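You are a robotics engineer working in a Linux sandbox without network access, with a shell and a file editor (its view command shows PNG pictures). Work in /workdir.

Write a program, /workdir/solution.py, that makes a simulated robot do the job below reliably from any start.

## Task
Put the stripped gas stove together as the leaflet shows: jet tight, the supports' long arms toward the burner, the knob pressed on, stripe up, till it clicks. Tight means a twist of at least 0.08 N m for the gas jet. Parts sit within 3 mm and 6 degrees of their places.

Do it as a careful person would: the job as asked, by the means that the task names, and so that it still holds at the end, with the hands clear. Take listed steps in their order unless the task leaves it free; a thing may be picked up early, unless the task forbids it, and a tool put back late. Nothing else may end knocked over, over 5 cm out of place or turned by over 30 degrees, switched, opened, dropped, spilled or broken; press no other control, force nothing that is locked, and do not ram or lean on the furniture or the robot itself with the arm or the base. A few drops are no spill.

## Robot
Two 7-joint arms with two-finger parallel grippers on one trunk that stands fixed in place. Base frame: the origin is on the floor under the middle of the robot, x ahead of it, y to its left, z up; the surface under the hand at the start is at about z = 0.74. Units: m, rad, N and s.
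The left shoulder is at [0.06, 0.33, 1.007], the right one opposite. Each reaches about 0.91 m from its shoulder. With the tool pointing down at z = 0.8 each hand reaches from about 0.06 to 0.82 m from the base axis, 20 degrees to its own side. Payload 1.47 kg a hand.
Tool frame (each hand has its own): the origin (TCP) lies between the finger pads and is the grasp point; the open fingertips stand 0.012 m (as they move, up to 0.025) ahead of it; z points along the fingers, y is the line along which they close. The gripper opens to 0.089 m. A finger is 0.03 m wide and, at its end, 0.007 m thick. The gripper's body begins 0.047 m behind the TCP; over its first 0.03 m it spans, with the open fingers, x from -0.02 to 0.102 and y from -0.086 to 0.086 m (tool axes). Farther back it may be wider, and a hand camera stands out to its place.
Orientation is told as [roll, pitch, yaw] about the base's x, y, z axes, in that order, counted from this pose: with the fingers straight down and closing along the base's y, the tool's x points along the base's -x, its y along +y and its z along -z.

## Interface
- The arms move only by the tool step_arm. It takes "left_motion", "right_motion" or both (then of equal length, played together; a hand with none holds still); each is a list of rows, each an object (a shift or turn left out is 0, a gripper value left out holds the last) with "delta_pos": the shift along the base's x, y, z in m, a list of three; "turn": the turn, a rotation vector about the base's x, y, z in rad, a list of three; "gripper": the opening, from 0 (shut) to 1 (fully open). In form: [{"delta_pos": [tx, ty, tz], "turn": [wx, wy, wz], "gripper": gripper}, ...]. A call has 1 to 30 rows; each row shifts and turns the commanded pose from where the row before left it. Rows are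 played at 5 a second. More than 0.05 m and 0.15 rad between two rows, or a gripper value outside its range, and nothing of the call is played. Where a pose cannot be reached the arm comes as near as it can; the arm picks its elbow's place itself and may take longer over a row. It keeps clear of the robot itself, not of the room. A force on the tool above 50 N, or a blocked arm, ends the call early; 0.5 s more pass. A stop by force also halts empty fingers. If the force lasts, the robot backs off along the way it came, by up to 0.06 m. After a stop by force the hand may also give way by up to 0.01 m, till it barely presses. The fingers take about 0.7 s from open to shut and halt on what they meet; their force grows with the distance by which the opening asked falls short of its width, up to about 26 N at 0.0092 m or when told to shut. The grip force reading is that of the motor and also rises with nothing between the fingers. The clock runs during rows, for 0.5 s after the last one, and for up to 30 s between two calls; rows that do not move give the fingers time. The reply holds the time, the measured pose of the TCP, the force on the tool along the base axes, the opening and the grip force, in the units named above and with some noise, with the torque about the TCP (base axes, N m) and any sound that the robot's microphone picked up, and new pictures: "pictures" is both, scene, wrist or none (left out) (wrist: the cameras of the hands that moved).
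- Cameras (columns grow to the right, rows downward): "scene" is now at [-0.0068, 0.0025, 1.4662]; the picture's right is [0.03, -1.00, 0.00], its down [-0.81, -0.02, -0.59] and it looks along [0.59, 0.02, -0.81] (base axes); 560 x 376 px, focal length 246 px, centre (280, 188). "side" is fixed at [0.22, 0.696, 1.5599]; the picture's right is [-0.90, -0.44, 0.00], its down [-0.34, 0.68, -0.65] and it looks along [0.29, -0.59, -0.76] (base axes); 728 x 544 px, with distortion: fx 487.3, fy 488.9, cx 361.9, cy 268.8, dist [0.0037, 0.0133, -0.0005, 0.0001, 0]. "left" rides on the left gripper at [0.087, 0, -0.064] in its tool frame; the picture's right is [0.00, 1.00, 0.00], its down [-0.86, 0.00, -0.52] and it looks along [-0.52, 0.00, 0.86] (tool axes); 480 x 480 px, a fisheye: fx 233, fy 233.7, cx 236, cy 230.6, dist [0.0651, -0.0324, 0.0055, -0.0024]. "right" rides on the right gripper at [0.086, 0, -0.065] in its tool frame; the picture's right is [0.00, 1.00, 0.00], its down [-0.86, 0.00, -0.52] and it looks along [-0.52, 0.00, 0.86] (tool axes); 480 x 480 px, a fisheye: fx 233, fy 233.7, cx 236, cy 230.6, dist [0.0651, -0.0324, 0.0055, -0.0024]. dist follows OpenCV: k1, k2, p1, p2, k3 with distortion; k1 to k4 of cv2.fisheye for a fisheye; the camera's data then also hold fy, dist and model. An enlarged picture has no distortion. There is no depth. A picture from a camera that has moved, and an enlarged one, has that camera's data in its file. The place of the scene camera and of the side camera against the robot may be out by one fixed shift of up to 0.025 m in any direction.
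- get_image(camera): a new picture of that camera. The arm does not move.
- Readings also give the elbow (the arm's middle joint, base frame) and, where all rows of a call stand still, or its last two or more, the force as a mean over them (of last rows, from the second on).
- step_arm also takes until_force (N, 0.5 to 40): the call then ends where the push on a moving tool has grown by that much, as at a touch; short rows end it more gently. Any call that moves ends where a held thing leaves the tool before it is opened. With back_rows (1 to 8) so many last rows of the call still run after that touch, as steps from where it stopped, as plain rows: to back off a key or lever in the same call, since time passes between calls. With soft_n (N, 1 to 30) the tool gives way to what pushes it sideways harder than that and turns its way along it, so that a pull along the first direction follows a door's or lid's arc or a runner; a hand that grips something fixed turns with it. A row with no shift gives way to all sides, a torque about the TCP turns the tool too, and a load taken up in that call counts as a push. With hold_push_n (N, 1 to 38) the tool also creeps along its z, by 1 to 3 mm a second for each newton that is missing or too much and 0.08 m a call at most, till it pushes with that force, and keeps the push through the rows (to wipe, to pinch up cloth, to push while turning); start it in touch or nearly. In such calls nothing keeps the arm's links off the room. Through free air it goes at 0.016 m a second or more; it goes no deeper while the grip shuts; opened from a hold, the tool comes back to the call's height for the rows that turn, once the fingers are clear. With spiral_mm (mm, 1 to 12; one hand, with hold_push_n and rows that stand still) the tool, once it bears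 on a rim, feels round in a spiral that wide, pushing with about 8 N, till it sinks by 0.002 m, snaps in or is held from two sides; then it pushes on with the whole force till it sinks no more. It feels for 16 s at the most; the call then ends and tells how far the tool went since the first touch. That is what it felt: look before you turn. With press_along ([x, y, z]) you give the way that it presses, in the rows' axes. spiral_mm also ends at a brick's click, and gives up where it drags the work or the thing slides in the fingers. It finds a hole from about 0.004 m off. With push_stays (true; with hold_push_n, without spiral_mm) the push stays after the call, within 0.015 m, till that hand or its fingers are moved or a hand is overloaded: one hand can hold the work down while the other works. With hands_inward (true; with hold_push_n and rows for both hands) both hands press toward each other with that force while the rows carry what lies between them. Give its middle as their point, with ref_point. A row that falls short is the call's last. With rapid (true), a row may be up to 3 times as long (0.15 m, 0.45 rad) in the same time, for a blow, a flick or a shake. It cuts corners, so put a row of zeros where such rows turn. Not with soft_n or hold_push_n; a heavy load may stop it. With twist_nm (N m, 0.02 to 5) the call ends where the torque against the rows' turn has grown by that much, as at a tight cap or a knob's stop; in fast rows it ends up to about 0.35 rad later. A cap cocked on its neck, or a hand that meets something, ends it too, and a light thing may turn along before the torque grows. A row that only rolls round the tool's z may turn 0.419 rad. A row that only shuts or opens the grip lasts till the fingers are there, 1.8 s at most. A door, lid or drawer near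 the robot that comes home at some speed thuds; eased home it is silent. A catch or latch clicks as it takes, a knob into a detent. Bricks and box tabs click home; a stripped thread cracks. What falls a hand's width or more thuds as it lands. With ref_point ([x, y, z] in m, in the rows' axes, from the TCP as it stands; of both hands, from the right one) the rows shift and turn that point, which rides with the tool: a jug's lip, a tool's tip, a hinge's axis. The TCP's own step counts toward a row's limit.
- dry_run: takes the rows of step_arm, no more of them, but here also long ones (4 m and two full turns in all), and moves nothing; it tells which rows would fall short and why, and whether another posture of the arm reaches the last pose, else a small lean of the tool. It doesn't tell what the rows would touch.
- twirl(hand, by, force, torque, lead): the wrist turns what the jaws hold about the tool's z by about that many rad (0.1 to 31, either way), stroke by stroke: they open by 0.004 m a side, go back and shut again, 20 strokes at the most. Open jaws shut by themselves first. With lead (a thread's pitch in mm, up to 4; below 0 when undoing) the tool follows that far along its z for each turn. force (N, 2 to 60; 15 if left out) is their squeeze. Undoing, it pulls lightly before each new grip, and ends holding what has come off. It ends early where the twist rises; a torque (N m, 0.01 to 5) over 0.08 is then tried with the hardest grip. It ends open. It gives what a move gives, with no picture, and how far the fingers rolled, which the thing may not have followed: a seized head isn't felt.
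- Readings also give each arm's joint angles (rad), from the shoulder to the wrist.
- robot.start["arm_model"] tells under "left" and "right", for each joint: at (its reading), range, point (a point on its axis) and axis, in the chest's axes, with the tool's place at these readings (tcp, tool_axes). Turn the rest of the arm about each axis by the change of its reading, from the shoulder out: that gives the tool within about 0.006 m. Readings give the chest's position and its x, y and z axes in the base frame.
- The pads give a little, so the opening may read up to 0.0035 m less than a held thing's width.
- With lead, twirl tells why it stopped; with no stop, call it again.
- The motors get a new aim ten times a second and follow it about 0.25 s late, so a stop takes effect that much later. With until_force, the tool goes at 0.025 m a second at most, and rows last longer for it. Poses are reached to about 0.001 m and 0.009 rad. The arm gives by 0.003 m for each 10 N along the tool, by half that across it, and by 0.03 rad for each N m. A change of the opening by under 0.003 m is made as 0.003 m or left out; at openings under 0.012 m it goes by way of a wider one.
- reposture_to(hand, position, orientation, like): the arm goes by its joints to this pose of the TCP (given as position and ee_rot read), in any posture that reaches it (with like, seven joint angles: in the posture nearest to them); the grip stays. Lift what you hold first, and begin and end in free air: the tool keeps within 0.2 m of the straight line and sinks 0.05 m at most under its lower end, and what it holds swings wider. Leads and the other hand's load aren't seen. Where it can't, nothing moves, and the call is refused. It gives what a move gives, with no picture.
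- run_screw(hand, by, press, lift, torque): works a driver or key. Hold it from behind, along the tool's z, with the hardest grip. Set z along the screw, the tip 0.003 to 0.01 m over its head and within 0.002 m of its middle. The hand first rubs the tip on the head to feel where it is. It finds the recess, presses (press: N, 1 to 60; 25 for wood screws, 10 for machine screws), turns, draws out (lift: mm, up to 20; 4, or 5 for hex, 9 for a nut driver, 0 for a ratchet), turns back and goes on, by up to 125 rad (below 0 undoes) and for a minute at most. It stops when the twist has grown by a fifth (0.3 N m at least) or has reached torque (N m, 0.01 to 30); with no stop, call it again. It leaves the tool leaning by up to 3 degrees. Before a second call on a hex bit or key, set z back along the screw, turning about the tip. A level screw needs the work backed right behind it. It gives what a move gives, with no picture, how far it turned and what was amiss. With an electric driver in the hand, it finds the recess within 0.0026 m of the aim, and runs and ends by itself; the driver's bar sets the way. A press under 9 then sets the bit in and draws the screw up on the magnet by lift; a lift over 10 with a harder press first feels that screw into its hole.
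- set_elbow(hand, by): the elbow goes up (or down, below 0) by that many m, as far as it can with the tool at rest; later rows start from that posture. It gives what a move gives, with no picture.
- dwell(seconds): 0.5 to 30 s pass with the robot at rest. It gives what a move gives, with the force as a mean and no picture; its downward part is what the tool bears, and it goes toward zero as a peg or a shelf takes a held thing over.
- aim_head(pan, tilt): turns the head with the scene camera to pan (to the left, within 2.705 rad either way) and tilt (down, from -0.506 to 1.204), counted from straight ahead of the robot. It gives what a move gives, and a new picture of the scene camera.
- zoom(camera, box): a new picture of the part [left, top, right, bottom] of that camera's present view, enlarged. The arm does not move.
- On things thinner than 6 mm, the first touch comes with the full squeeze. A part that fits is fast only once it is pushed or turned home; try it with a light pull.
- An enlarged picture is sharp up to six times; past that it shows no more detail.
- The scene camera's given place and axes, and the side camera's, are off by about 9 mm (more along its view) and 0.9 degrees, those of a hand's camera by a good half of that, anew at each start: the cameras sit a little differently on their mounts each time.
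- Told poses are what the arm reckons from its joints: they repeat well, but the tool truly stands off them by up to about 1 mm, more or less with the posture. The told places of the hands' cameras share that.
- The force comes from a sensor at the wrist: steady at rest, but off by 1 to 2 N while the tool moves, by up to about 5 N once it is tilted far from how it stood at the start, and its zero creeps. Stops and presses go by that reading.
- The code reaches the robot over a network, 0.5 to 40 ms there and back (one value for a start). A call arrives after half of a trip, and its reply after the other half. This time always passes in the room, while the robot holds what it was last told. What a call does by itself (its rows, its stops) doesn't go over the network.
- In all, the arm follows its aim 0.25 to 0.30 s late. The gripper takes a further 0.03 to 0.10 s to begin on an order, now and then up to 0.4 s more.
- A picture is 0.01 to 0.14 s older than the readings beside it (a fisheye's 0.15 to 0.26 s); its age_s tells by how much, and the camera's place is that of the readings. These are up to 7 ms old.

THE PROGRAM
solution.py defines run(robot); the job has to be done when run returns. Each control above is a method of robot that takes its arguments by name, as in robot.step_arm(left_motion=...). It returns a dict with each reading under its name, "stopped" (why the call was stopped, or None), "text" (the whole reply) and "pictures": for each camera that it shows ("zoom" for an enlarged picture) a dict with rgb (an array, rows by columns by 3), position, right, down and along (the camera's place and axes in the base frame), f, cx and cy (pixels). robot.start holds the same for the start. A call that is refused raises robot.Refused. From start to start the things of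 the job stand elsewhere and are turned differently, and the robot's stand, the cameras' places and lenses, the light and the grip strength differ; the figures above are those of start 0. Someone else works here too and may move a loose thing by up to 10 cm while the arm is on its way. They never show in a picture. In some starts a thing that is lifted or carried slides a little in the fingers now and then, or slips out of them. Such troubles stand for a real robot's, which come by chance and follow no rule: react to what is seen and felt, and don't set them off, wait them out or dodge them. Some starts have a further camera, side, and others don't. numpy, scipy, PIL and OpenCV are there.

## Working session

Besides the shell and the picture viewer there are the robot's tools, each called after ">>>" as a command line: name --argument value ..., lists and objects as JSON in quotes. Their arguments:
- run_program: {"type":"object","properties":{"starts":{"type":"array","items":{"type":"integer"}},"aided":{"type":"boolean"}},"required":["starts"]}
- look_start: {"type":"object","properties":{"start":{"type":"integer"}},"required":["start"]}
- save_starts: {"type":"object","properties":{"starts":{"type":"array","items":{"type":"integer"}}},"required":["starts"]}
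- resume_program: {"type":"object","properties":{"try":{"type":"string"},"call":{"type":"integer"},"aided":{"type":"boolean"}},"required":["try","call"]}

Start 0 reads:
time: 0.0
left_position: [0.3867, 0.0627, 1.0719]
left_ee_rot: [0.0, 0.0, 0.002]
left_wrist_force: [0.0, 0.0, 0.0]
left_moment: [0.0, 0.0, 0.0]
left_opening: 0.0888
left_gripper_force: 0.1
left_joint angles: [0.579, -0.194, 0.096, 1.946, 0.017, 1.389, -2.471]
left_elbow: [0.053, 0.3292, 1.3049]
right_position: [0.3949, -0.2407, 1.0742]
right_ee_rot: [0.0, 0.0, 0.002]
right_wrist_force: [0.0, 0.0, 0.0]
right_moment: [0.0, 0.0, 0.0]
right_opening: 0.0888
right_gripper_force: 0.0
right_joint angles: [1.328, -0.695, -0.747, 2.138, -0.45, 1.555, -2.424]
right_elbow: [0.0569, -0.492, 1.2568]
chest position: [0.0, -0.0, 1.007]
chest axes: [[1.0, 0.0004, 0.0], [-0.0004, 1.0, 0.0], [0.0, 0.0, 1.0]]
head pan, tilt: [0.026, 0.944]
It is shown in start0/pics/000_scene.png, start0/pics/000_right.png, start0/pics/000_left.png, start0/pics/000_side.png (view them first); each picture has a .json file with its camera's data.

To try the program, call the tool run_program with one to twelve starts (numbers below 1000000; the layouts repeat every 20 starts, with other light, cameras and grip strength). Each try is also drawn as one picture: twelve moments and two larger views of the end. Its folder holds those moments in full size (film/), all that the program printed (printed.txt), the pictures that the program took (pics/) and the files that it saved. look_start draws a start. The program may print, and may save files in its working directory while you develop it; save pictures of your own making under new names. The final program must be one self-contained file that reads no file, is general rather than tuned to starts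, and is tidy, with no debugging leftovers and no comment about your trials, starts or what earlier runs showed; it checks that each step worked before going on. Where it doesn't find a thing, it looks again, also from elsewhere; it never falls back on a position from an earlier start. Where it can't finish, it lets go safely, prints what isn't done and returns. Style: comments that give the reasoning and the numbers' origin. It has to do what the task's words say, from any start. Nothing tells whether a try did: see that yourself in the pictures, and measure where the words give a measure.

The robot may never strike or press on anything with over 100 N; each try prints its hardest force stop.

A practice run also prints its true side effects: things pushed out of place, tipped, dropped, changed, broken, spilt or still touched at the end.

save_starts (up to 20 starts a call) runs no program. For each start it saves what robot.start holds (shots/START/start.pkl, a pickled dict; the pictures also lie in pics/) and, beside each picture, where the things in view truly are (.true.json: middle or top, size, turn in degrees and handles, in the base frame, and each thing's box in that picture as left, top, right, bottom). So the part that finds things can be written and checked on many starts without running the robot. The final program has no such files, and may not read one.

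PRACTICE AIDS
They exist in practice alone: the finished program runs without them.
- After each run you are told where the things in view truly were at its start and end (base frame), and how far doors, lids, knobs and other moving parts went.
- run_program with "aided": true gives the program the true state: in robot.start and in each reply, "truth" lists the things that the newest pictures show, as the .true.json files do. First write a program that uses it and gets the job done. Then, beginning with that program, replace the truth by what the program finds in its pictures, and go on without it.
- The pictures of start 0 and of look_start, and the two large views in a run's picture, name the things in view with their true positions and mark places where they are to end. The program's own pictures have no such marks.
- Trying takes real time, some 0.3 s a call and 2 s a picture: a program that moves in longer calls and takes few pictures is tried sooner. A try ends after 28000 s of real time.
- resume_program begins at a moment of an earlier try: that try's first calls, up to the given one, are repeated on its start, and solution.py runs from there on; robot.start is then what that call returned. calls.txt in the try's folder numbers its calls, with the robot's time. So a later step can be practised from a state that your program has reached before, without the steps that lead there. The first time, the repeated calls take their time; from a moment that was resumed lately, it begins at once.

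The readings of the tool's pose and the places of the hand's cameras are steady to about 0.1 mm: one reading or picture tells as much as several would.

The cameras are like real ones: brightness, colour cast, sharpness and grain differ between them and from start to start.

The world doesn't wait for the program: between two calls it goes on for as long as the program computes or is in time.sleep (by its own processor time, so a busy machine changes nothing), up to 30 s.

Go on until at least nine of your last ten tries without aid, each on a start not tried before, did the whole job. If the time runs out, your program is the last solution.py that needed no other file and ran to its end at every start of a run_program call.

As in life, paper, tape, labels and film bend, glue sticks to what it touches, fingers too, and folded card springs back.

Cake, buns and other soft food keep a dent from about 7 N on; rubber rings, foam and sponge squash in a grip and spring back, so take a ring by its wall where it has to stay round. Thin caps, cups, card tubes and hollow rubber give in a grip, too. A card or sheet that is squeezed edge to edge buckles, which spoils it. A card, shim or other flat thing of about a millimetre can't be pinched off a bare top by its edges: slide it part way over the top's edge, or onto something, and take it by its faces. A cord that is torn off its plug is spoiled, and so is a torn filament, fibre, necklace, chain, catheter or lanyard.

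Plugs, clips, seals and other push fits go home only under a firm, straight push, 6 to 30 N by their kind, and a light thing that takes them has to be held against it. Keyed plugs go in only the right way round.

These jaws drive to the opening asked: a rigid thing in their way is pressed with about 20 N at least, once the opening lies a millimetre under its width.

```bash
cd /workdir; ls -laR . | head -50; for f in start0/pics/*.json; do echo $f; cat $f; echo; done; nproc; free -g; python3 -c "import cv2,scipy,numpy,sys;print(cv2.__version__,scipy.__version__,numpy.__version__,sys.version)"
```

```text
.:
total 16
drwxr-xr-x  4 agent agent 4096 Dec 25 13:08 .
drwxr-xr-x 22 root  root  4096 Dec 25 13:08 ..
drwxr-xr-x  2 agent agent 4096 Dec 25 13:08 pics
drwxr-xr-x  3 agent agent 4096 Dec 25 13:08 start0

./pics:
total 8
drwxr-xr-x 2 agent agent 4096 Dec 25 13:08 .
drwxr-xr-x 4 agent agent 4096 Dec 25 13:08 ..

./start0:
total 12
drwxr-xr-x 3 agent agent 4096 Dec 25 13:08 .
drwxr-xr-x 4 agent agent 4096 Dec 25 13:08 ..
drwxr-xr-x 2 agent agent 4096 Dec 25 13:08 pics

./start0/pics:
total 1568
drwxr-xr-x 2 agent agent   4096 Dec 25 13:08 .
drwxr-xr-x 3 agent agent   4096 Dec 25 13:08 ..
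-rw-r--r-- 1 agent agent    271 Jan  1  1970 000_left.json
-rw-r--r-- 1 agent agent 355691 Jan  1  1970 000_left.png
-rw-r--r-- 1 agent agent    271 Jan  1  1970 000_right.json
-rw-r--r-- 1 agent agent 314380 Jan  1  1970 000_right.png
-rw-r--r-- 1 agent agent    199 Jan  1  1970 000_scene.json
-rw-r--r-- 1 agent agent 320837 Jan  1  1970 000_scene.png
-rw-r--r-- 1 agent agent    274 Jan  1  1970 000_side.json
-rw-r--r-- 1 agent agent 584689 Jan  1  1970 000_side.png
start0/pics/000_left.json
{"position": [0.3006, 0.0625, 1.1366], "right": [-0.002, 1.0, 0.0012], "down": [0.8556, 0.0011, 0.5177], "along": [0.5177, 0.0021, -0.8556], "f": 233.0, "cx": 236.0, "cy": 230.6, "fy": 233.7, "dist": [0.0651, -0.0324, 0.0055, -0.0024], "model": "fisheye", "age_s": 0.227}
start0/pics/000_right.json
{"position": [0.3091, -0.2401, 1.1391], "right": [-0.0029, 1.0, 0.001], "down": [0.8558, 0.002, 0.5173], "along": [0.5173, 0.0023, -0.8558], "f": 233.0, "cx": 236.0, "cy": 230.6, "fy": 233.7, "dist": [0.0651, -0.0324, 0.0055, -0.0024], "model": "fisheye", "age_s": 0.238}
start0/pics/000_scene.json
{"position": [-0.0068, 0.0025, 1.4662], "right": [0.0262, -0.9997, 0.0], "down": [-0.8095, -0.0212, -0.5868], "along": [0.5866, 0.0154, -0.8097], "f": 245.8, "cx": 280.0, "cy": 188.0, "age_s": 0.121}
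start0/pics/000_side.json
{"position": [0.22, 0.696, 1.5599], "right": [-0.8968, -0.4425, 0.0], "down": [-0.3352, 0.6793, -0.6529], "along": [0.2889, -0.5855, -0.7575], "f": 487.3, "cx": 361.9, "cy": 268.8, "fy": 488.9, "dist": [0.0037, 0.0133, -0.0005, 0.0001, 0], "model": "radial", "age_s": 0.101}
2
               total        used        free      shared  buff/cache   available
Mem:               3           0           3           0           0           3
Swap:              0           0           0
4.12.0 1.16.1 2.3.5 3.13.15 (main, Aug  5 2026, 12:25:43) [GCC 15.3.0]
```

View /workdir/start0/pics/000_scene.png

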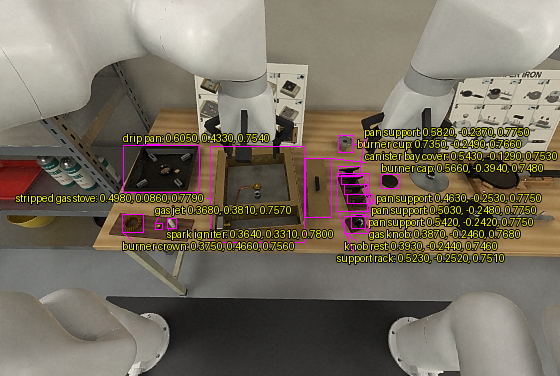

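View /workdir/start0/pics/000_right.png

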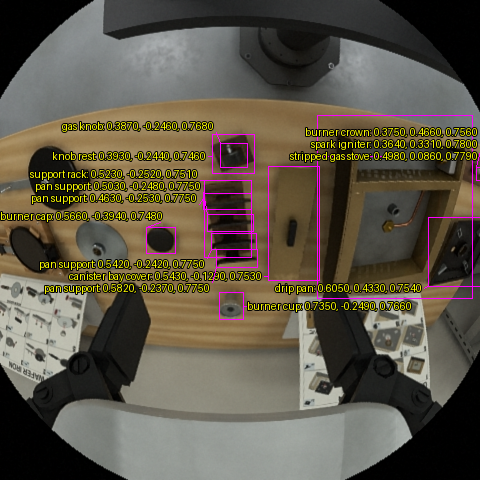

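View /workdir/start0/pics/000_left.png

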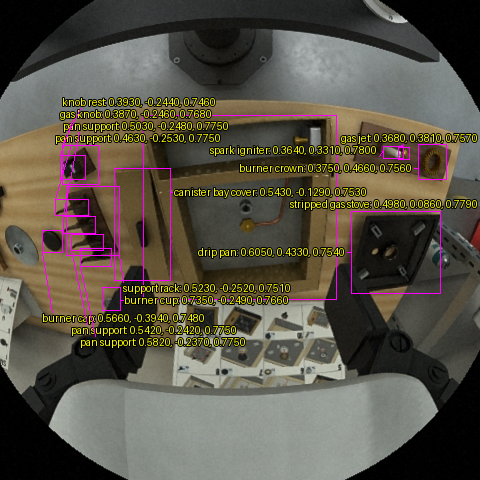

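View /workdir/start0/pics/000_side.png

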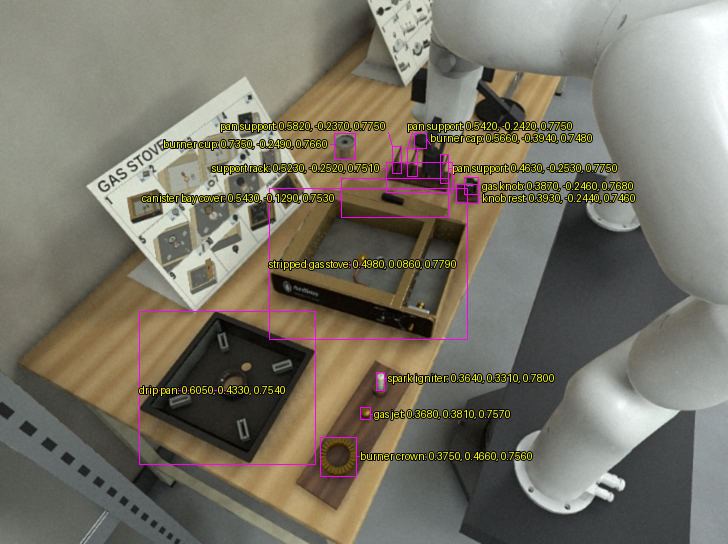

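>>> save_starts --starts '[0,1,2,3,4,5,6,7,8,9,10,11,12,13,14,15,16,17,18,19]'

```text
shots/0: start.pkl, pics/000_scene.true.json, pics/000_right.true.json, pics/000_left.true.json, pics/000_side.true.json
shots/1: start.pkl, pics/000_scene.true.json, pics/000_right.true.json, pics/000_left.true.json, pics/000_side.true.json
shots/2: start.pkl, pics/000_scene.true.json, pics/000_right.true.json, pics/000_left.true.json, pics/000_side.true.json
shots/3: start.pkl, pics/000_scene.true.json, pics/000_right.true.json, pics/000_left.true.json, pics/000_side.true.json
shots/4: start.pkl, pics/000_scene.true.json, pics/000_right.true.json, pics/000_left.true.json, pics/000_side.true.json
shots/5: start.pkl, pics/000_scene.true.json, pics/000_right.true.json, pics/000_left.true.json, pics/000_side.true.json
shots/6: start.pkl, pics/000_scene.true.json, pics/000_right.true.json, pics/000_left.true.json, pics/000_side.true.json
shots/7: start.pkl, pics/000_scene.true.json, pics/000_right.true.json, pics/000_left.true.json, pics/000_side.true.json
shots/8: start.pkl, pics/000_scene.true.json, pics/000_right.true.json, pics/000_left.true.json, pics/000_side.true.json
shots/9: start.pkl, pics/000_scene.true.json, pics/000_right.true.json, pics/000_left.true.json, pics/000_side.true.json
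shots/10: start.pkl, pics/000_scene.true.json, pics/000_right.true.json, pics/000_left.true.json, pics/000_side.true.json
shots/11: start.pkl, pics/000_scene.true.json, pics/000_right.true.json, pics/000_left.true.json, pics/000_side.true.json
shots/12: start.pkl, pics/000_scene.true.json, pics/000_right.true.json, pics/000_left.true.json, pics/000_side.true.json
shots/13: start.pkl, pics/000_scene.true.json, pics/000_right.true.json, pics/000_left.true.json, pics/000_side.true.json
shots/14: start.pkl, pics/000_scene.true.json, pics/000_right.true.json, pics/000_left.true.json, pics/000_side.true.json
shots/15: start.pkl, pics/000_scene.true.json, pics/000_right.true.json, pics/000_left.true.json, pics/000_side.true.json
shots/16: start.pkl, pics/000_scene.true.json, pics/000_right.true.json, pics/000_left.true.json, pics/000_side.true.json
shots/17: start.pkl, pics/000_scene.true.json, pics/000_right.true.json, pics/000_left.true.json, pics/000_side.true.json
shots/18: start.pkl, pics/000_scene.true.json, pics/000_right.true.json, pics/000_left.true.json, pics/000_side.true.json
shots/19: start.pkl, pics/000_scene.true.json, pics/000_right.true.json, pics/000_left.true.json, pics/000_side.true.json
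```

```bash
cd /workdir; ls -R shots/0; cat shots/0/pics/000_scene.true.json; echo; python3 -c "
import pickle
d=pickle.load(open('shots/0/start.pkl','rb'))
for k,v in d.items():
    if k=='pictures':
        for c,p in v.items(): print(c,{a:(b.shape if hasattr(b,'shape') and a=='rgb' else b) for a,b in p.items()})
    else: print(k,':',v)
"
```

```text
shots/0:
pics
start.pkl

shots/0/pics:
000_left.json
000_left.png
000_left.true.json
000_right.json
000_right.png
000_right.true.json
000_scene.json
000_scene.png
000_scene.true.json
000_side.json
000_side.png
000_side.true.json
{"time_s": 0.0, "things": [{"name": "stripped gas stove", "centre": [0.498, 0.086, 0.779], "size": [0.335, 0.277, 0.078], "yaw": -174.0, "tilt": 0, "foot_top_z": [0.74, 0.818], "box": [210, 146, 304, 242]}, {"name": "spark igniter", "centre": [0.364, 0.331, 0.78], "size": [0.012, 0.012, 0.065], "yaw": -95.0, "tilt": 0, "foot_top_z": [0.748, 0.813], "box": [167, 218, 176, 228]}, {"name": "drip pan", "centre": [0.605, 0.433, 0.754], "size": [0.22, 0.22, 0.028], "yaw": -88.0, "tilt": 0, "foot_top_z": [0.74, 0.767], "box": [123, 145, 199, 192]}, {"name": "burner cup", "centre": [0.735, -0.249, 0.766], "size": [0.054, 0.054, 0.051], "yaw": 24.0, "tilt": 0, "foot_top_z": [0.74, 0.791], "box": [338, 135, 353, 152]}, {"name": "burner crown", "centre": [0.375, 0.466, 0.756], "size": [0.056, 0.056, 0.016], "yaw": -95.0, "tilt": 0, "foot_top_z": [0.748, 0.764], "box": [122, 214, 143, 232]}, {"name": "burner cap", "centre": [0.566, -0.394, 0.748], "size": [0.058, 0.058, 0.017], "yaw": -78.0, "tilt": 0, "foot_top_z": [0.74, 0.757], "box": [381, 174, 398, 188]}, {"name": "canister bay cover", "centre": [0.543, -0.129, 0.753], "size": [0.07, 0.261, 0.026], "yaw": -90.0, "tilt": 0, "foot_top_z": [0.74, 0.766],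 "box": [305, 158, 331, 217]}, {"name": "pan support", "centre": [0.463, -0.253, 0.775], "size": [0.078, 0.004, 0.055], "yaw": -82.0, "tilt": 0, "foot_top_z": [0.748, 0.803], "box": [347, 194, 372, 203]}, {"name": "pan support", "centre": [0.503, -0.248, 0.775], "size": [0.078, 0.004, 0.055], "yaw": -82.0, "tilt": 0, "foot_top_z": [0.748, 0.803], "box": [344, 184, 367, 194]}, {"name": "pan support", "centre": [0.542, -0.242, 0.775], "size": [0.078, 0.004, 0.055], "yaw": -82.0, "tilt": 0, "foot_top_z": [0.748, 0.803], "box": [341, 175, 364, 184]}, {"name": "pan support", "centre": [0.582, -0.237, 0.775], "size": [0.078, 0.004, 0.055], "yaw": -82.0, "tilt": 0, "foot_top_z": [0.748, 0.803], "box": [338, 166, 360, 176]}, {"name": "gas jet", "centre": [0.368, 0.381, 0.757], "size": [0.015, 0.015, 0.018], "yaw": -95.0, "tilt": 0, "foot_top_z": [0.748, 0.766], "box": [155, 223, 162, 229]}, {"name": "gas knob", "centre": [0.387, -0.246, 0.768], "size": [0.039, 0.039, 0.029], "yaw": -70.0, "tilt": 90, "foot_top_z": [0.749, 0.788], "box": [351, 214, 365, 228]}, {"name": "knob rest", "centre": [0.393, -0.244, 0.746], "size": [0.06, 0.05, 0.013], "yaw": -70.0, "tilt": 0, "foot_top_z": [0.74, 0.753], "box": [344, 216, 368, 233]}, {"name": "support rack", "centre": [0.523, -0.252, 0.751], "size": [0.07, 0.156, 0.022], "yaw": -82.0, "tilt": 0, "foot_top_z": [0.74, 0.762], "box": [337, 173, 369, 211]}]}
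stopped : None
text : time: 0.0
left_position: [0.3867, 0.0627, 1.0719]
left_ee_rot: [0.0, 0.0, 0.002]
left_wrist_force: [0.0, 0.0, 0.0]
left_moment: [0.0, 0.0, 0.0]
left_opening: 0.0888
left_gripper_force: 0.1
left_joint angles: [0.579, -0.194, 0.096, 1.946, 0.017, 1.389, -2.471]
left_elbow: [0.053, 0.3292, 1.3049]
right_position: [0.3949, -0.2407, 1.0742]
right_ee_rot: [0.0, 0.0, 0.002]
right_wrist_force: [0.0, 0.0, 0.0]
right_moment: [0.0, 0.0, 0.0]
right_opening: 0.0888
right_gripper_force: 0.0
right_joint angles: [1.328, -0.695, -0.747, 2.138, -0.45, 1.555, -2.424]
right_elbow: [0.0569, -0.492, 1.2568]
chest position: [0.0, -0.0, 1.007]
chest axes: [[1.0, 0.0004, 0.0], [-0.0004, 1.0, 0.0], [0.0, 0.0, 1.0]]
head pan, tilt: [0.026, 0.944]
time : 0.0
left_position : [0.3867, 0.0627, 1.0719]
left_ee_rot : [0.0, 0.0, 0.002]
left_wrist_force : [0.0, 0.0, 0.0]
left_moment : [0.0, 0.0, 0.0]
left_opening : 0.0888
left_gripper_force : 0.1
left_joint angles : [0.579, -0.194, 0.096, 1.946, 0.017, 1.389, -2.471]
left_elbow : [0.053, 0.3292, 1.3049]
right_position : [0.3949, -0.2407, 1.0742]
right_ee_rot : [0.0, 0.0, 0.002]
right_wrist_force : [0.0, 0.0, 0.0]
right_moment : [0.0, 0.0, 0.0]
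right_opening : 0.0888
right_gripper_force : 0.0
right_joint angles : [1.328, -0.695, -0.747, 2.138, -0.45, 1.555, -2.424]
right_elbow : [0.0569, -0.492, 1.2568]
chest position : [0.0, -0.0, 1.007]
chest axes : [[1.0, 0.0004, 0.0], [-0.0004, 1.0, 0.0], [0.0, 0.0, 1.0]]
head pan, tilt : [0.026, 0.944]
scene {'position': array([-0.0068,  0.0025,  1.4662]), 'right': array([ 0.0262, -0.9997,  0.    ]), 'down': array([-0.8095, -0.0212, -0.5868]), 'along': array([ 0.5866,  0.0154, -0.8097]), 'f': 245.8, 'cx': 280.0, 'cy': 188.0, 'age_s': 0.121, 'rgb': (376, 560, 3)}
right {'position': array([ 0.3091, -0.2401,  1.1391]), 'right': array([-0.0029,  1.    ,  0.001 ]), 'down': array([0.8558, 0.002 , 0.5173]), 'along': array([ 0.5173,  0.0023, -0.8558]), 'f': 233.0, 'cx': 236.0, 'cy': 230.6, 'fy': 233.7, 'dist': array([ 0.0651, -0.0324,  0.0055, -0.0024]), 'model': 'fisheye', 'age_s': 0.238, 'rgb': (480, 480, 3)}
left {'position': array([0.3006, 0.0625, 1.1366]), 'right': array([-0.002 ,  1.    ,  0.0012]), 'down': array([0.8556, 0.0011, 0.5177]), 'along': array([ 0.5177,  0.0021, -0.8556]), 'f': 233.0, 'cx': 236.0, 'cy': 230.6, 'fy': 233.7, 'dist': array([ 0.0651, -0.0324,  0.0055, -0.0024]), 'model': 'fisheye', 'age_s': 0.227, 'rgb': (480, 480, 3)}
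side {'position': array([0.22  , 0.696 , 1.5599]), 'right': array([-0.8968, -0.4425,  0.    ]), 'down': array([-0.3352,  0.6793, -0.6529]), 'along': array([ 0.2889, -0.5855, -0.7575]), 'f': 487.3, 'cx': 361.9, 'cy': 268.8, 'fy': 488.9, 'dist': array([ 0.0037,  0.0133, -0.0005,  0.0001,  0.    ]), 'model': 'radial', 'age_s': 0.101, 'rgb': (544, 728, 3)}
arm_model : {'left': {'at': [0.5798, -0.19373, 0.09564, 1.94569, 0.0178, 1.38858, -2.47051], 'range': [[-3.05433, 3.05433], [-2.02458, 2.05949], [-3.05433, 3.05433], [-0.05236, 3.15905], [-3.05433, 3.05433], [-1.65806, 3.10669], [-3.05433, 3.05433]], 'point': [[0.06, 0.33, 0.0], [0.06, 0.33, 0.0], [0.0128, 0.3609, 0.2875], [0.053, 0.3286, 0.2976], [0.3271, 0.1095, 0.3118], [0.3271, 0.1095, 0.3118], [0.3867, 0.0624, 0.2148]], 'axis': [[0.0, 0.0, -1.0], [0.5478, 0.8366, 0.0], [0.161, -0.1054, -0.9813], [0.6237, 0.7815, 0.0184], [-0.7707, 0.6109, 0.1811], [0.6213, 0.7836, 0.0008], [-0.0005, -0.0006, 1.0]], 'slides': [False, False, False, False, False, False, False], 'tcp': [0.3867, 0.0625, 0.065], 'tool_axes': [[-1.0, -0.0007, -0.0005], [-0.0007, 1.0, 0.0006], [0.0005, 0.0006, -1.0]]}, 'right': {'at': [1.3282, -0.69464, -0.7463, 2.13768, -0.44942, 1.55422, -2.42479], 'range': [[-3.05433, 3.05433], [-2.02458, 2.05949], [-3.05433, 3.05433], [-0.05236, 3.15905], [-3.05433, 3.05433], [-1.65806, 3.10669], [-3.05433, 3.05433]], 'point': [[0.06, -0.33, 0.0], [0.06, -0.33, 0.0], [0.015, -0.5121, 0.2251], [0.0567, -0.4919, 0.2498], [0.3375, -0.2911, 0.314], [0.3375, -0.2911, 0.314], [0.3948, -0.241, 0.2171]], 'axis': [[0.0, 0.0, 1.0], [-0.9707, 0.2402, 0.0], [-0.1537, -0.6214, 0.7683], [-0.5875, 0.6827, 0.4346], [0.7528, 0.6581, -0.0162], [-0.6582, 0.7529, 0.0001], [0.0002, 0.0003, -1.0]], 'slides': [False, False, False, False, False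, False, False], 'tcp': [0.3948, -0.241, 0.0673], 'tool_axes': [[-1.0, -0.0017, -0.0002], [-0.0017, 1.0, 0.0003], [0.0002, 0.0003, -1.0]]}}
```

```bash
cd /workdir; python3 -c "
import json,pickle,glob
for s in range(20):
    th={}
    d=pickle.load(open(f'shots/{s}/start.pkl','rb'))
    print('==',s,d['left_position'],d['right_position'],d['head pan, tilt'],d['chest position'],list(d['pictures']))
    for f in glob.glob(f'shots/{s}/pics/*.true.json'):
        for t in json.load(open(f))['things']:
            th[(t['name'],tuple(t['centre']))]=t
    for k in sorted(th):
        t=th[k]; print('  ',t['name'],t['centre'],t['size'],t['yaw'],t['tilt'],t['foot_top_z'],{a:b for a,b in t.items() if a not in('name','centre','size','yaw','tilt','foot_top_z','box')} or '')
" > truth_all.txt; head -150 truth_all.txt
```

```text
== 0 [0.3867, 0.0627, 1.0719] [0.3949, -0.2407, 1.0742] [0.026, 0.944] [0.0, -0.0, 1.007] ['scene', 'right', 'left', 'side']
   burner cap [0.566, -0.394, 0.748] [0.058, 0.058, 0.017] -78.0 0 [0.74, 0.757] 
   burner crown [0.375, 0.466, 0.756] [0.056, 0.056, 0.016] -95.0 0 [0.748, 0.764] 
   burner cup [0.735, -0.249, 0.766] [0.054, 0.054, 0.051] 24.0 0 [0.74, 0.791] 
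   canister bay cover [0.543, -0.129, 0.753] [0.07, 0.261, 0.026] -90.0 0 [0.74, 0.766] 
   drip pan [0.605, 0.433, 0.754] [0.22, 0.22, 0.028] -88.0 0 [0.74, 0.767] 
   gas jet [0.368, 0.381, 0.757] [0.015, 0.015, 0.018] -95.0 0 [0.748, 0.766] 
   gas knob [0.387, -0.246, 0.768] [0.039, 0.039, 0.029] -70.0 90 [0.749, 0.788] 
   knob rest [0.393, -0.244, 0.746] [0.06, 0.05, 0.013] -70.0 0 [0.74, 0.753] 
   pan support [0.463, -0.253, 0.775] [0.078, 0.004, 0.055] -82.0 0 [0.748, 0.803] 
   pan support [0.503, -0.248, 0.775] [0.078, 0.004, 0.055] -82.0 0 [0.748, 0.803] 
   pan support [0.542, -0.242, 0.775] [0.078, 0.004, 0.055] -82.0 0 [0.748, 0.803] 
   pan support [0.582, -0.237, 0.775] [0.078, 0.004, 0.055] -82.0 0 [0.748, 0.803] 
   spark igniter [0.364, 0.331, 0.78] [0.012, 0.012, 0.065] -95.0 0 [0.748, 0.813] 
   stripped gas stove [0.498, 0.086, 0.779] [0.335, 0.277, 0.078] -174.0 0 [0.74, 0.818] 
   support rack [0.523, -0.252, 0.751] [0.07, 0.156, 0.022] -82.0 0 [0.74, 0.762] 
== 1 [0.3754, 0.1116, 1.0889] [0.3358, -0.2014, 1.1142] [0.222, 0.991] [-0.0001, 0.0, 1.007] ['scene', 'right', 'left', 'side']
   burner cap [0.364, -0.251, 0.748] [0.058, 0.058, 0.017] 148.0 0 [0.74, 0.757] 
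   burner crown [0.309, 0.587, 0.756] [0.056, 0.056, 0.016] -87.0 0 [0.748, 0.764] 
   burner cup [0.586, -0.317, 0.766] [0.054, 0.054, 0.051] -8.0 0 [0.74, 0.791] 
   canister bay cover [0.492, -0.045, 0.753] [0.07, 0.261, 0.026] -90.0 0 [0.74, 0.766] 
   drip pan [0.503, 0.507, 0.754] [0.22, 0.22, 0.028] -90.0 0 [0.74, 0.767] 
   gas jet [0.314, 0.502, 0.757] [0.015, 0.015, 0.018] -87.0 0 [0.748, 0.766] 
   gas knob [0.304, -0.147, 0.768] [0.039, 0.039, 0.029] -87.0 90 [0.749, 0.788] 
   knob rest [0.31, -0.146, 0.746] [0.06, 0.05, 0.013] -87.0 0 [0.74, 0.753] 
   pan support [0.561, -0.13, 0.775] [0.078, 0.004, 0.055] -124.0 0 [0.748, 0.803] 
   pan support [0.595, -0.153, 0.775] [0.078, 0.004, 0.055] -124.0 0 [0.748, 0.803] 
   pan support [0.628, -0.175, 0.775] [0.078, 0.004, 0.055] -124.0 0 [0.748, 0.803] 
   pan support [0.661, -0.197, 0.775] [0.078, 0.004, 0.055] -124.0 0 [0.748, 0.803] 
   spark igniter [0.316, 0.452, 0.78] [0.012, 0.012, 0.065] -87.0 0 [0.748, 0.813] 
   stripped gas stove [0.481, 0.19, 0.779] [0.335, 0.277, 0.078] -90.0 0 [0.74, 0.818] 
== 2 [0.4307, 0.1692, 1.0732] [0.4216, -0.1903, 1.032] [0.23, 0.99] [-0.0001, -0.0001, 1.007] ['scene', 'right', 'left', 'side']
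   burner cap [0.284, 0.045, 0.748] [0.058, 0.058, 0.017] -56.0 0 [0.74, 0.757] 
   burner crown [0.348, 0.562, 0.756] [0.056, 0.056, 0.016] -98.0 0 [0.748, 0.764] 
   burner cup [0.622, -0.291, 0.766] [0.054, 0.054, 0.051] -5.0 0 [0.74, 0.791] 
   canister bay cover [0.515, -0.051, 0.753] [0.07, 0.261, 0.026] -90.0 0 [0.74, 0.766] 
   drip pan [0.614, 0.499, 0.754] [0.22, 0.22, 0.028] 85.0 0 [0.74, 0.767] 
   gas jet [0.335, 0.478, 0.757] [0.015, 0.015, 0.018] -98.0 0 [0.748, 0.766] 
   gas knob [0.307, -0.164, 0.768] [0.039, 0.039, 0.029] -64.0 90 [0.749, 0.788] 
   heat cover [0.542, -0.45, 0.751] [0.135, 0.135, 0.022] -90.0 0 [0.74, 0.762] 
   knob rest [0.312, -0.162, 0.746] [0.06, 0.05, 0.013] -64.0 0 [0.74, 0.753] 
   pan support [0.423, -0.149, 0.775] [0.078, 0.004, 0.055] -93.0 0 [0.748, 0.803] 
   pan support [0.463, -0.152, 0.775] [0.078, 0.004, 0.055] -93.0 0 [0.748, 0.803] 
   pan support [0.503, -0.154, 0.775] [0.078, 0.004, 0.055] -93.0 0 [0.748, 0.803] 
   pan support [0.543, -0.156, 0.775] [0.078, 0.004, 0.055] -93.0 0 [0.748, 0.803] 
   spark igniter [0.328, 0.429, 0.78] [0.012, 0.012, 0.065] -98.0 0 [0.748, 0.813] 
   stripped gas stove [0.481, 0.19, 0.779] [0.335, 0.277, 0.078] -90.0 0 [0.74, 0.818] 
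   support rack [0.482, -0.16, 0.751] [0.07, 0.156, 0.022] -93.0 0 [0.74, 0.762] 
== 3 [0.3762, 0.1086, 1.0789] [0.3817, -0.2617, 1.0745] [0.175, 0.939] [0.0001, -0.0002, 1.0067] ['scene', 'right', 'left', 'side']
   burner cap [0.436, -0.274, 0.748] [0.058, 0.058, 0.017] 153.0 0 [0.74, 0.757] 
   burner crown [0.373, 0.518, 0.756] [0.056, 0.056, 0.016] -84.0 0 [0.748, 0.764] 
   burner cup [0.699, -0.354, 0.766] [0.054, 0.054, 0.051] -131.0 0 [0.74, 0.791] 
   canister bay cover [0.586, -0.101, 0.753] [0.07, 0.261, 0.026] 94.0 0 [0.74, 0.766] 
   drip pan [0.59, 0.46, 0.754] [0.22, 0.22, 0.028] -95.0 0 [0.74, 0.767] 
   gas jet [0.382, 0.434, 0.757] [0.015, 0.015, 0.018] -84.0 0 [0.748, 0.766] 
   gas knob [0.387, -0.103, 0.768] [0.039, 0.039, 0.029] -72.0 90 [0.749, 0.788] 
   knob rest [0.392, -0.102, 0.746] [0.06, 0.05, 0.013] -72.0 0 [0.74, 0.753] 
   pan support [0.542, -0.223, 0.775] [0.078, 0.004, 0.055] -90.0 0 [0.748, 0.803] 
   pan support [0.582, -0.223, 0.775] [0.078, 0.004, 0.055] -90.0 0 [0.748, 0.803] 
   pan support [0.622, -0.223, 0.775] [0.078, 0.004, 0.055] -90.0 0 [0.748, 0.803] 
   pan support [0.662, -0.223, 0.775] [0.078, 0.004, 0.055] -90.0 0 [0.748, 0.803] 
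   spark igniter [0.388, 0.384, 0.78] [0.012, 0.012, 0.065] -84.0 0 [0.748, 0.813] 
   stripped gas stove [0.531, 0.14, 0.779] [0.335, 0.277, 0.078] -90.0 0 [0.74, 0.818] 
   support rack [0.602, -0.23, 0.751] [0.07, 0.156, 0.022] -90.0 0 [0.74, 0.762] 
== 4 [0.5137, 0.0995, 1.031] [0.348, -0.1787, 1.1113] [0.099, 0.89] [0.0001, 0.0, 1.007] ['scene', 'right', 'left', 'side']
   burner cap [0.606, -0.257, 0.748] [0.058, 0.058, 0.017] -37.0 0 [0.74, 0.757] 
   burner crown [0.53, 0.498, 0.756] [0.056, 0.056, 0.016] -94.0 0 [0.748, 0.764] 
   burner cup [0.631, -0.352, 0.766] [0.054, 0.054, 0.051] 173.0 0 [0.74, 0.791] 
   burner parts board [0.526, 0.438, 0.753] [0.25, 0.076, 0.026] -94.0 0 [0.74, 0.766] 
   canister bay cover [0.602, -0.088, 0.753] [0.07, 0.261, 0.026] -90.0 0 [0.74, 0.766] 
   drip pan [0.727, 0.45, 0.754] [0.22, 0.22, 0.028] -109.0 0 [0.74, 0.767] 
   gas jet [0.524, 0.413, 0.757] [0.015, 0.015, 0.018] -94.0 0 [0.748, 0.766] 
   gas knob [0.474, -0.197, 0.768] [0.039, 0.039, 0.029] -72.0 90 [0.749, 0.788] 
   knob rest [0.479, -0.195, 0.746] [0.06, 0.05, 0.013] -72.0 0 [0.74, 0.753] 
   pan support [0.735, -0.201, 0.775] [0.078, 0.004, 0.055] -111.0 0 [0.748, 0.803] 
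   pan support [0.773, -0.215, 0.775] [0.078, 0.004, 0.055] -111.0 0 [0.748, 0.803] 
   pan support [0.81, -0.229, 0.775] [0.078, 0.004, 0.055] -111.0 0 [0.748, 0.803] 
   pan support [0.848, -0.243, 0.775] [0.078, 0.004, 0.055] -111.0 0 [0.748, 0.803] 
   spark igniter [0.521, 0.363, 0.78] [0.012, 0.012, 0.065] -94.0 0 [0.748, 0.813] 
   stripped gas stove [0.581, 0.136, 0.779] [0.335, 0.277, 0.078] -175.0 0 [0.74, 0.818] 
== 5 [0.4235, 0.1872, 1.0831] [0.4314, -0.167, 1.0506] [0.339, 0.983] [-0.0001, -0.0, 1.0069] ['scene', 'right', 'left', 'side']
   burner cap [0.325, -0.023, 0.748] [0.058, 0.058, 0.017] 88.0 0 [0.74, 0.757] 
   burner crown [0.316, 0.556, 0.756] [0.056, 0.056, 0.016] -88.0 0 [0.748, 0.764] 
   burner cup [0.678, 0.066, 0.766] [0.054, 0.054, 0.051] 93.0 0 [0.74, 0.791] 
   canister bay cover [0.517, -0.048, 0.753] [0.07, 0.261, 0.026] -94.0 0 [0.74, 0.766] 
   drip pan [0.537, 0.508, 0.754] [0.22, 0.22, 0.028] -10.0 0 [0.74, 0.767] 
   gas jet [0.319, 0.471, 0.757] [0.015, 0.015, 0.018] -88.0 0 [0.748, 0.766] 
   gas knob [0.438, -0.153, 0.768] [0.039, 0.039, 0.029] -76.0 90 [0.749, 0.788] 
   heat cover [0.542, -0.45, 0.751] [0.135, 0.135, 0.022] -90.0 0 [0.74, 0.762] 
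   knob rest [0.443, -0.151, 0.746] [0.06, 0.05, 0.013] -76.0 0 [0.74, 0.753] 
   pan support [0.566, -0.155, 0.775] [0.078, 0.004, 0.055] -106.0 0 [0.748, 0.803] 
   pan support [0.604, -0.166, 0.775] [0.078, 0.004, 0.055] -106.0 0 [0.748, 0.803] 
   pan support [0.643, -0.178, 0.775] [0.078, 0.004, 0.055] -106.0 0 [0.748, 0.803] 
   pan support [0.681, -0.189, 0.775] [0.078, 0.004, 0.055] -106.0 0 [0.748, 0.803] 
   spark igniter [0.321, 0.421, 0.78] [0.012, 0.012, 0.065] -88.0 0 [0.748, 0.813] 
   stripped gas stove [0.481, 0.19, 0.779] [0.335, 0.277, 0.078] -90.0 0 [0.74, 0.818] 
   support rack [0.621, -0.179, 0.751] [0.07, 0.156, 0.022] -106.0 0 [0.74, 0.762] 
== 6 [0.3405, 0.1942, 1.1144] [0.3745, -0.1156, 1.0906] [0.204, 0.911] [-0.0, 0.0, 1.0069] ['scene', 'right', 'left', 'side']
   burner cap [0.452, -0.252, 0.748] [0.058, 0.058, 0.017] 130.0 0 [0.74, 0.757] 
   burner crown [0.368, 0.619, 0.756] [0.056, 0.056, 0.016] -92.0 0 [0.748, 0.764] 
   burner cup [0.735, -0.042, 0.766] [0.054, 0.054, 0.051] 1.0 0 [0.74, 0.791] 
   canister bay cover [0.542, 0.005, 0.753] [0.07, 0.261, 0.026] -90.0 0 [0.74, 0.766] 
   drip pan [0.579, 0.555, 0.754] [0.22, 0.22, 0.028] -80.0 0 [0.74, 0.767] 
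   gas jet [0.365, 0.534, 0.757] [0.015, 0.015, 0.018] -92.0 0 [0.748, 0.766] 
   gas knob [0.416, -0.086, 0.768] [0.039, 0.039, 0.029] -98.0 90 [0.749, 0.788] 
   knob rest [0.421, -0.087, 0.746] [0.06, 0.05, 0.013] -98.0 0 [0.74, 0.753] 
   pan support [0.606, -0.165, 0.775] [0.078, 0.004, 0.055] -83.0 0 [0.748, 0.803] 
   pan support [0.646, -0.16, 0.775] [0.078, 0.004, 0.055] -83.0 0 [0.748, 0.803] 
   pan support [0.686, -0.156, 0.775] [0.078, 0.004, 0.055] -83.0 0 [0.748, 0.803] 
   pan support [0.726, -0.151, 0.775] [0.078, 0.004, 0.055] -83.0 0 [0.748, 0.803] 
   spark igniter [0.363, 0.484, 0.78] [0.012, 0.012, 0.065] -92.0 0 [0.748, 0.813] 
   stripped gas stove [0.531, 0.24, 0.779] [0.335, 0.277, 0.078] -90.0 0 [0.74, 0.818] 
== 7 [0.4509, 0.1031, 1.0474] [0.4717, -0.3055, 1.0406] [0.152, 0.946] [0.0001, 0.0001, 1.007] ['scene', 'right', 'left', 'side']
   burner cap [0.454, -0.229, 0.748] [0.058, 0.058, 0.017] -163.0 0 [0.74, 0.757] 
   burner crown [0.334, 0.55, 0.756] [0.056, 0.056, 0.016] -90.0 0 [0.748, 0.764] 
   burner cup [0.354, -0.287, 0.766] [0.054, 0.054, 0.051] 6.0 0 [0.74, 0.791] 
   canister bay cover [0.699, -0.061, 0.753] [0.07, 0.261, 0.026] -90.0 0 [0.74, 0.766] 
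   drip pan [0.527, 0.496, 0.754] [0.22, 0.22, 0.028] -88.0 0 [0.74, 0.767] 
   gas jet [0.334, 0.465, 0.757] [0.015, 0.015, 0.018] -90.0 0 [0.748, 0.766] 
   gas knob [0.347, -0.158, 0.768] [0.039, 0.039, 0.029] -108.0 90 [0.749, 0.788] 
   heat cover [0.542, -0.45, 0.751] [0.135, 0.135, 0.022] -90.0 0 [0.74, 0.762] 
   knob rest [0.352, -0.16, 0.746] [0.06, 0.05, 0.013] -108.0 0 [0.74, 0.753] 
   pan support [0.533, -0.192, 0.775] [0.078, 0.004, 0.055] -86.0 0 [0.748, 0.803] 
   pan support [0.573, -0.189, 0.775] [0.078, 0.004, 0.055] -86.0 0 [0.748, 0.803] 
   pan support [0.613, -0.186, 0.775] [0.078, 0.004, 0.055] -86.0 0 [0.748, 0.803] 
   pan support [0.653, -0.183, 0.775] [0.078, 0.004, 0.055] -86.0 0 [0.748, 0.803] 
   spark igniter [0.334, 0.415, 0.78] [0.012, 0.012, 0.065] -90.0 0 [0.748, 0.813] 
   stripped gas stove [0.481, 0.19, 0.779] [0.335, 0.277, 0.078] -90.0 0 [0.74, 0.818] 
   support rack [0.594, -0.195, 0.751] [0.07, 0.156, 0.022] -86.0 0 [0.74, 0.762] 
== 8 [0.3841, 0.0755, 1.0768] [0.4665, -0.2655, 1.019] [0.201, 0.991] [-0.0, -0.0001, 1.0071] ['scene', 'right', 'left', 'side']
   burner cap [0.378, -0.311, 0.748] [0.058, 0.058, 0.017] 163.0 0 [0.74, 0.757] 
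   burner crown [0.329, 0.53, 0.756] [0.056, 0.056, 0.016] -88.0 0 [0.748, 0.764] 
   burner cup [0.497, -0.333, 0.766] [0.054, 0.054, 0.051] -23.0 0 [0.74, 0.791] 
   canister bay cover [0.521, -0.107, 0.753] [0.07, 0.261, 0.026] -90.0 0 [0.74, 0.766] 
   drip pan [0.551, 0.458, 0.754] [0.22, 0.22, 0.028] -86.0 0 [0.74, 0.767] 
   gas jet [0.331, 0.445, 0.757] [0.015, 0.015, 0.018] -88.0 0 [0.748, 0.766] 
   gas knob [0.309, -0.116, 0.768] [0.039, 0.039, 0.029] -86.0 90 [0.749, 0.788] 
   heat cover [0.542, -0.5, 0.751] [0.135, 0.135, 0.022] -90.0 0 [0.74, 0.762] 
   knob rest [0.314, -0.116, 0.746] [0.06, 0.05, 0.013] -86.0 0 [0.74, 0.753] 
   pan support [0.524, -0.204, 0.775] [0.078, 0.004, 0.055] -99.0 0 [0.748, 0.803] 
   pan support [0.564, -0.21, 0.775] [0.078, 0.004, 0.055] -99.0 0 [0.748, 0.803] 
   pan support [0.603, -0.217, 0.775] [0.078, 0.004, 0.055] -99.0 0 [0.748, 0.803] 
   pan support [0.643, -0.223, 0.775] [0.078, 0.004, 0.055] -99.0 0 [0.748, 0.803] 
   spark igniter [0.333, 0.395, 0.78] [0.012, 0.012, 0.065] -88.0 0 [0.748, 0.813] 
   stripped gas stove [0.481, 0.14, 0.779] [0.335, 0.277, 0.078] -90.0 0 [0.74, 0.818] 
   support rack [0.583, -0.22, 0.751] [0.07, 0.156, 0.022] -99.0 0 [0.74, 0.762] 
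== 9 [0.4429, 0.1357, 1.024] [0.4214, -0.1907, 1.0118] [0.131, 0.923] [0.0001, 0.0002, 1.007] ['scene', 'right', 'left', 'side']
   burner cap [0.479, -0.201, 0.748] [0.058, 0.058, 0.017] 129.0 0 [0.74, 0.757] 
   burner crown [0.412, 0.569, 0.756] [0.056, 0.056, 0.016] -88.0 0 [0.748, 0.764] 
   burner cup [0.422, -0.309, 0.766] [0.054, 0.054, 0.051] -159.0 0 [0.74, 0.791] 
```

```bash
cd /workdir; mkdir -p view; python3 -c "
import cv2,numpy as np
for k in range(0,20,10):
    ims=[cv2.imread(f'shots/{s}/pics/000_scene.png') for s in range(k,k+10)]
    ims=[cv2.putText(i.copy(),str(k+n),(5,25),0,0.8,(0,0,255),2) for n,i in enumerate(ims)]
    ims+= [ims[0]*0]*2
    cv2.imwrite(f'view/sc{k}.png',np.vstack([np.hstack(ims[r*3:r*3+3]) for r in range(4)]))
"
```

```text
(no output)
```

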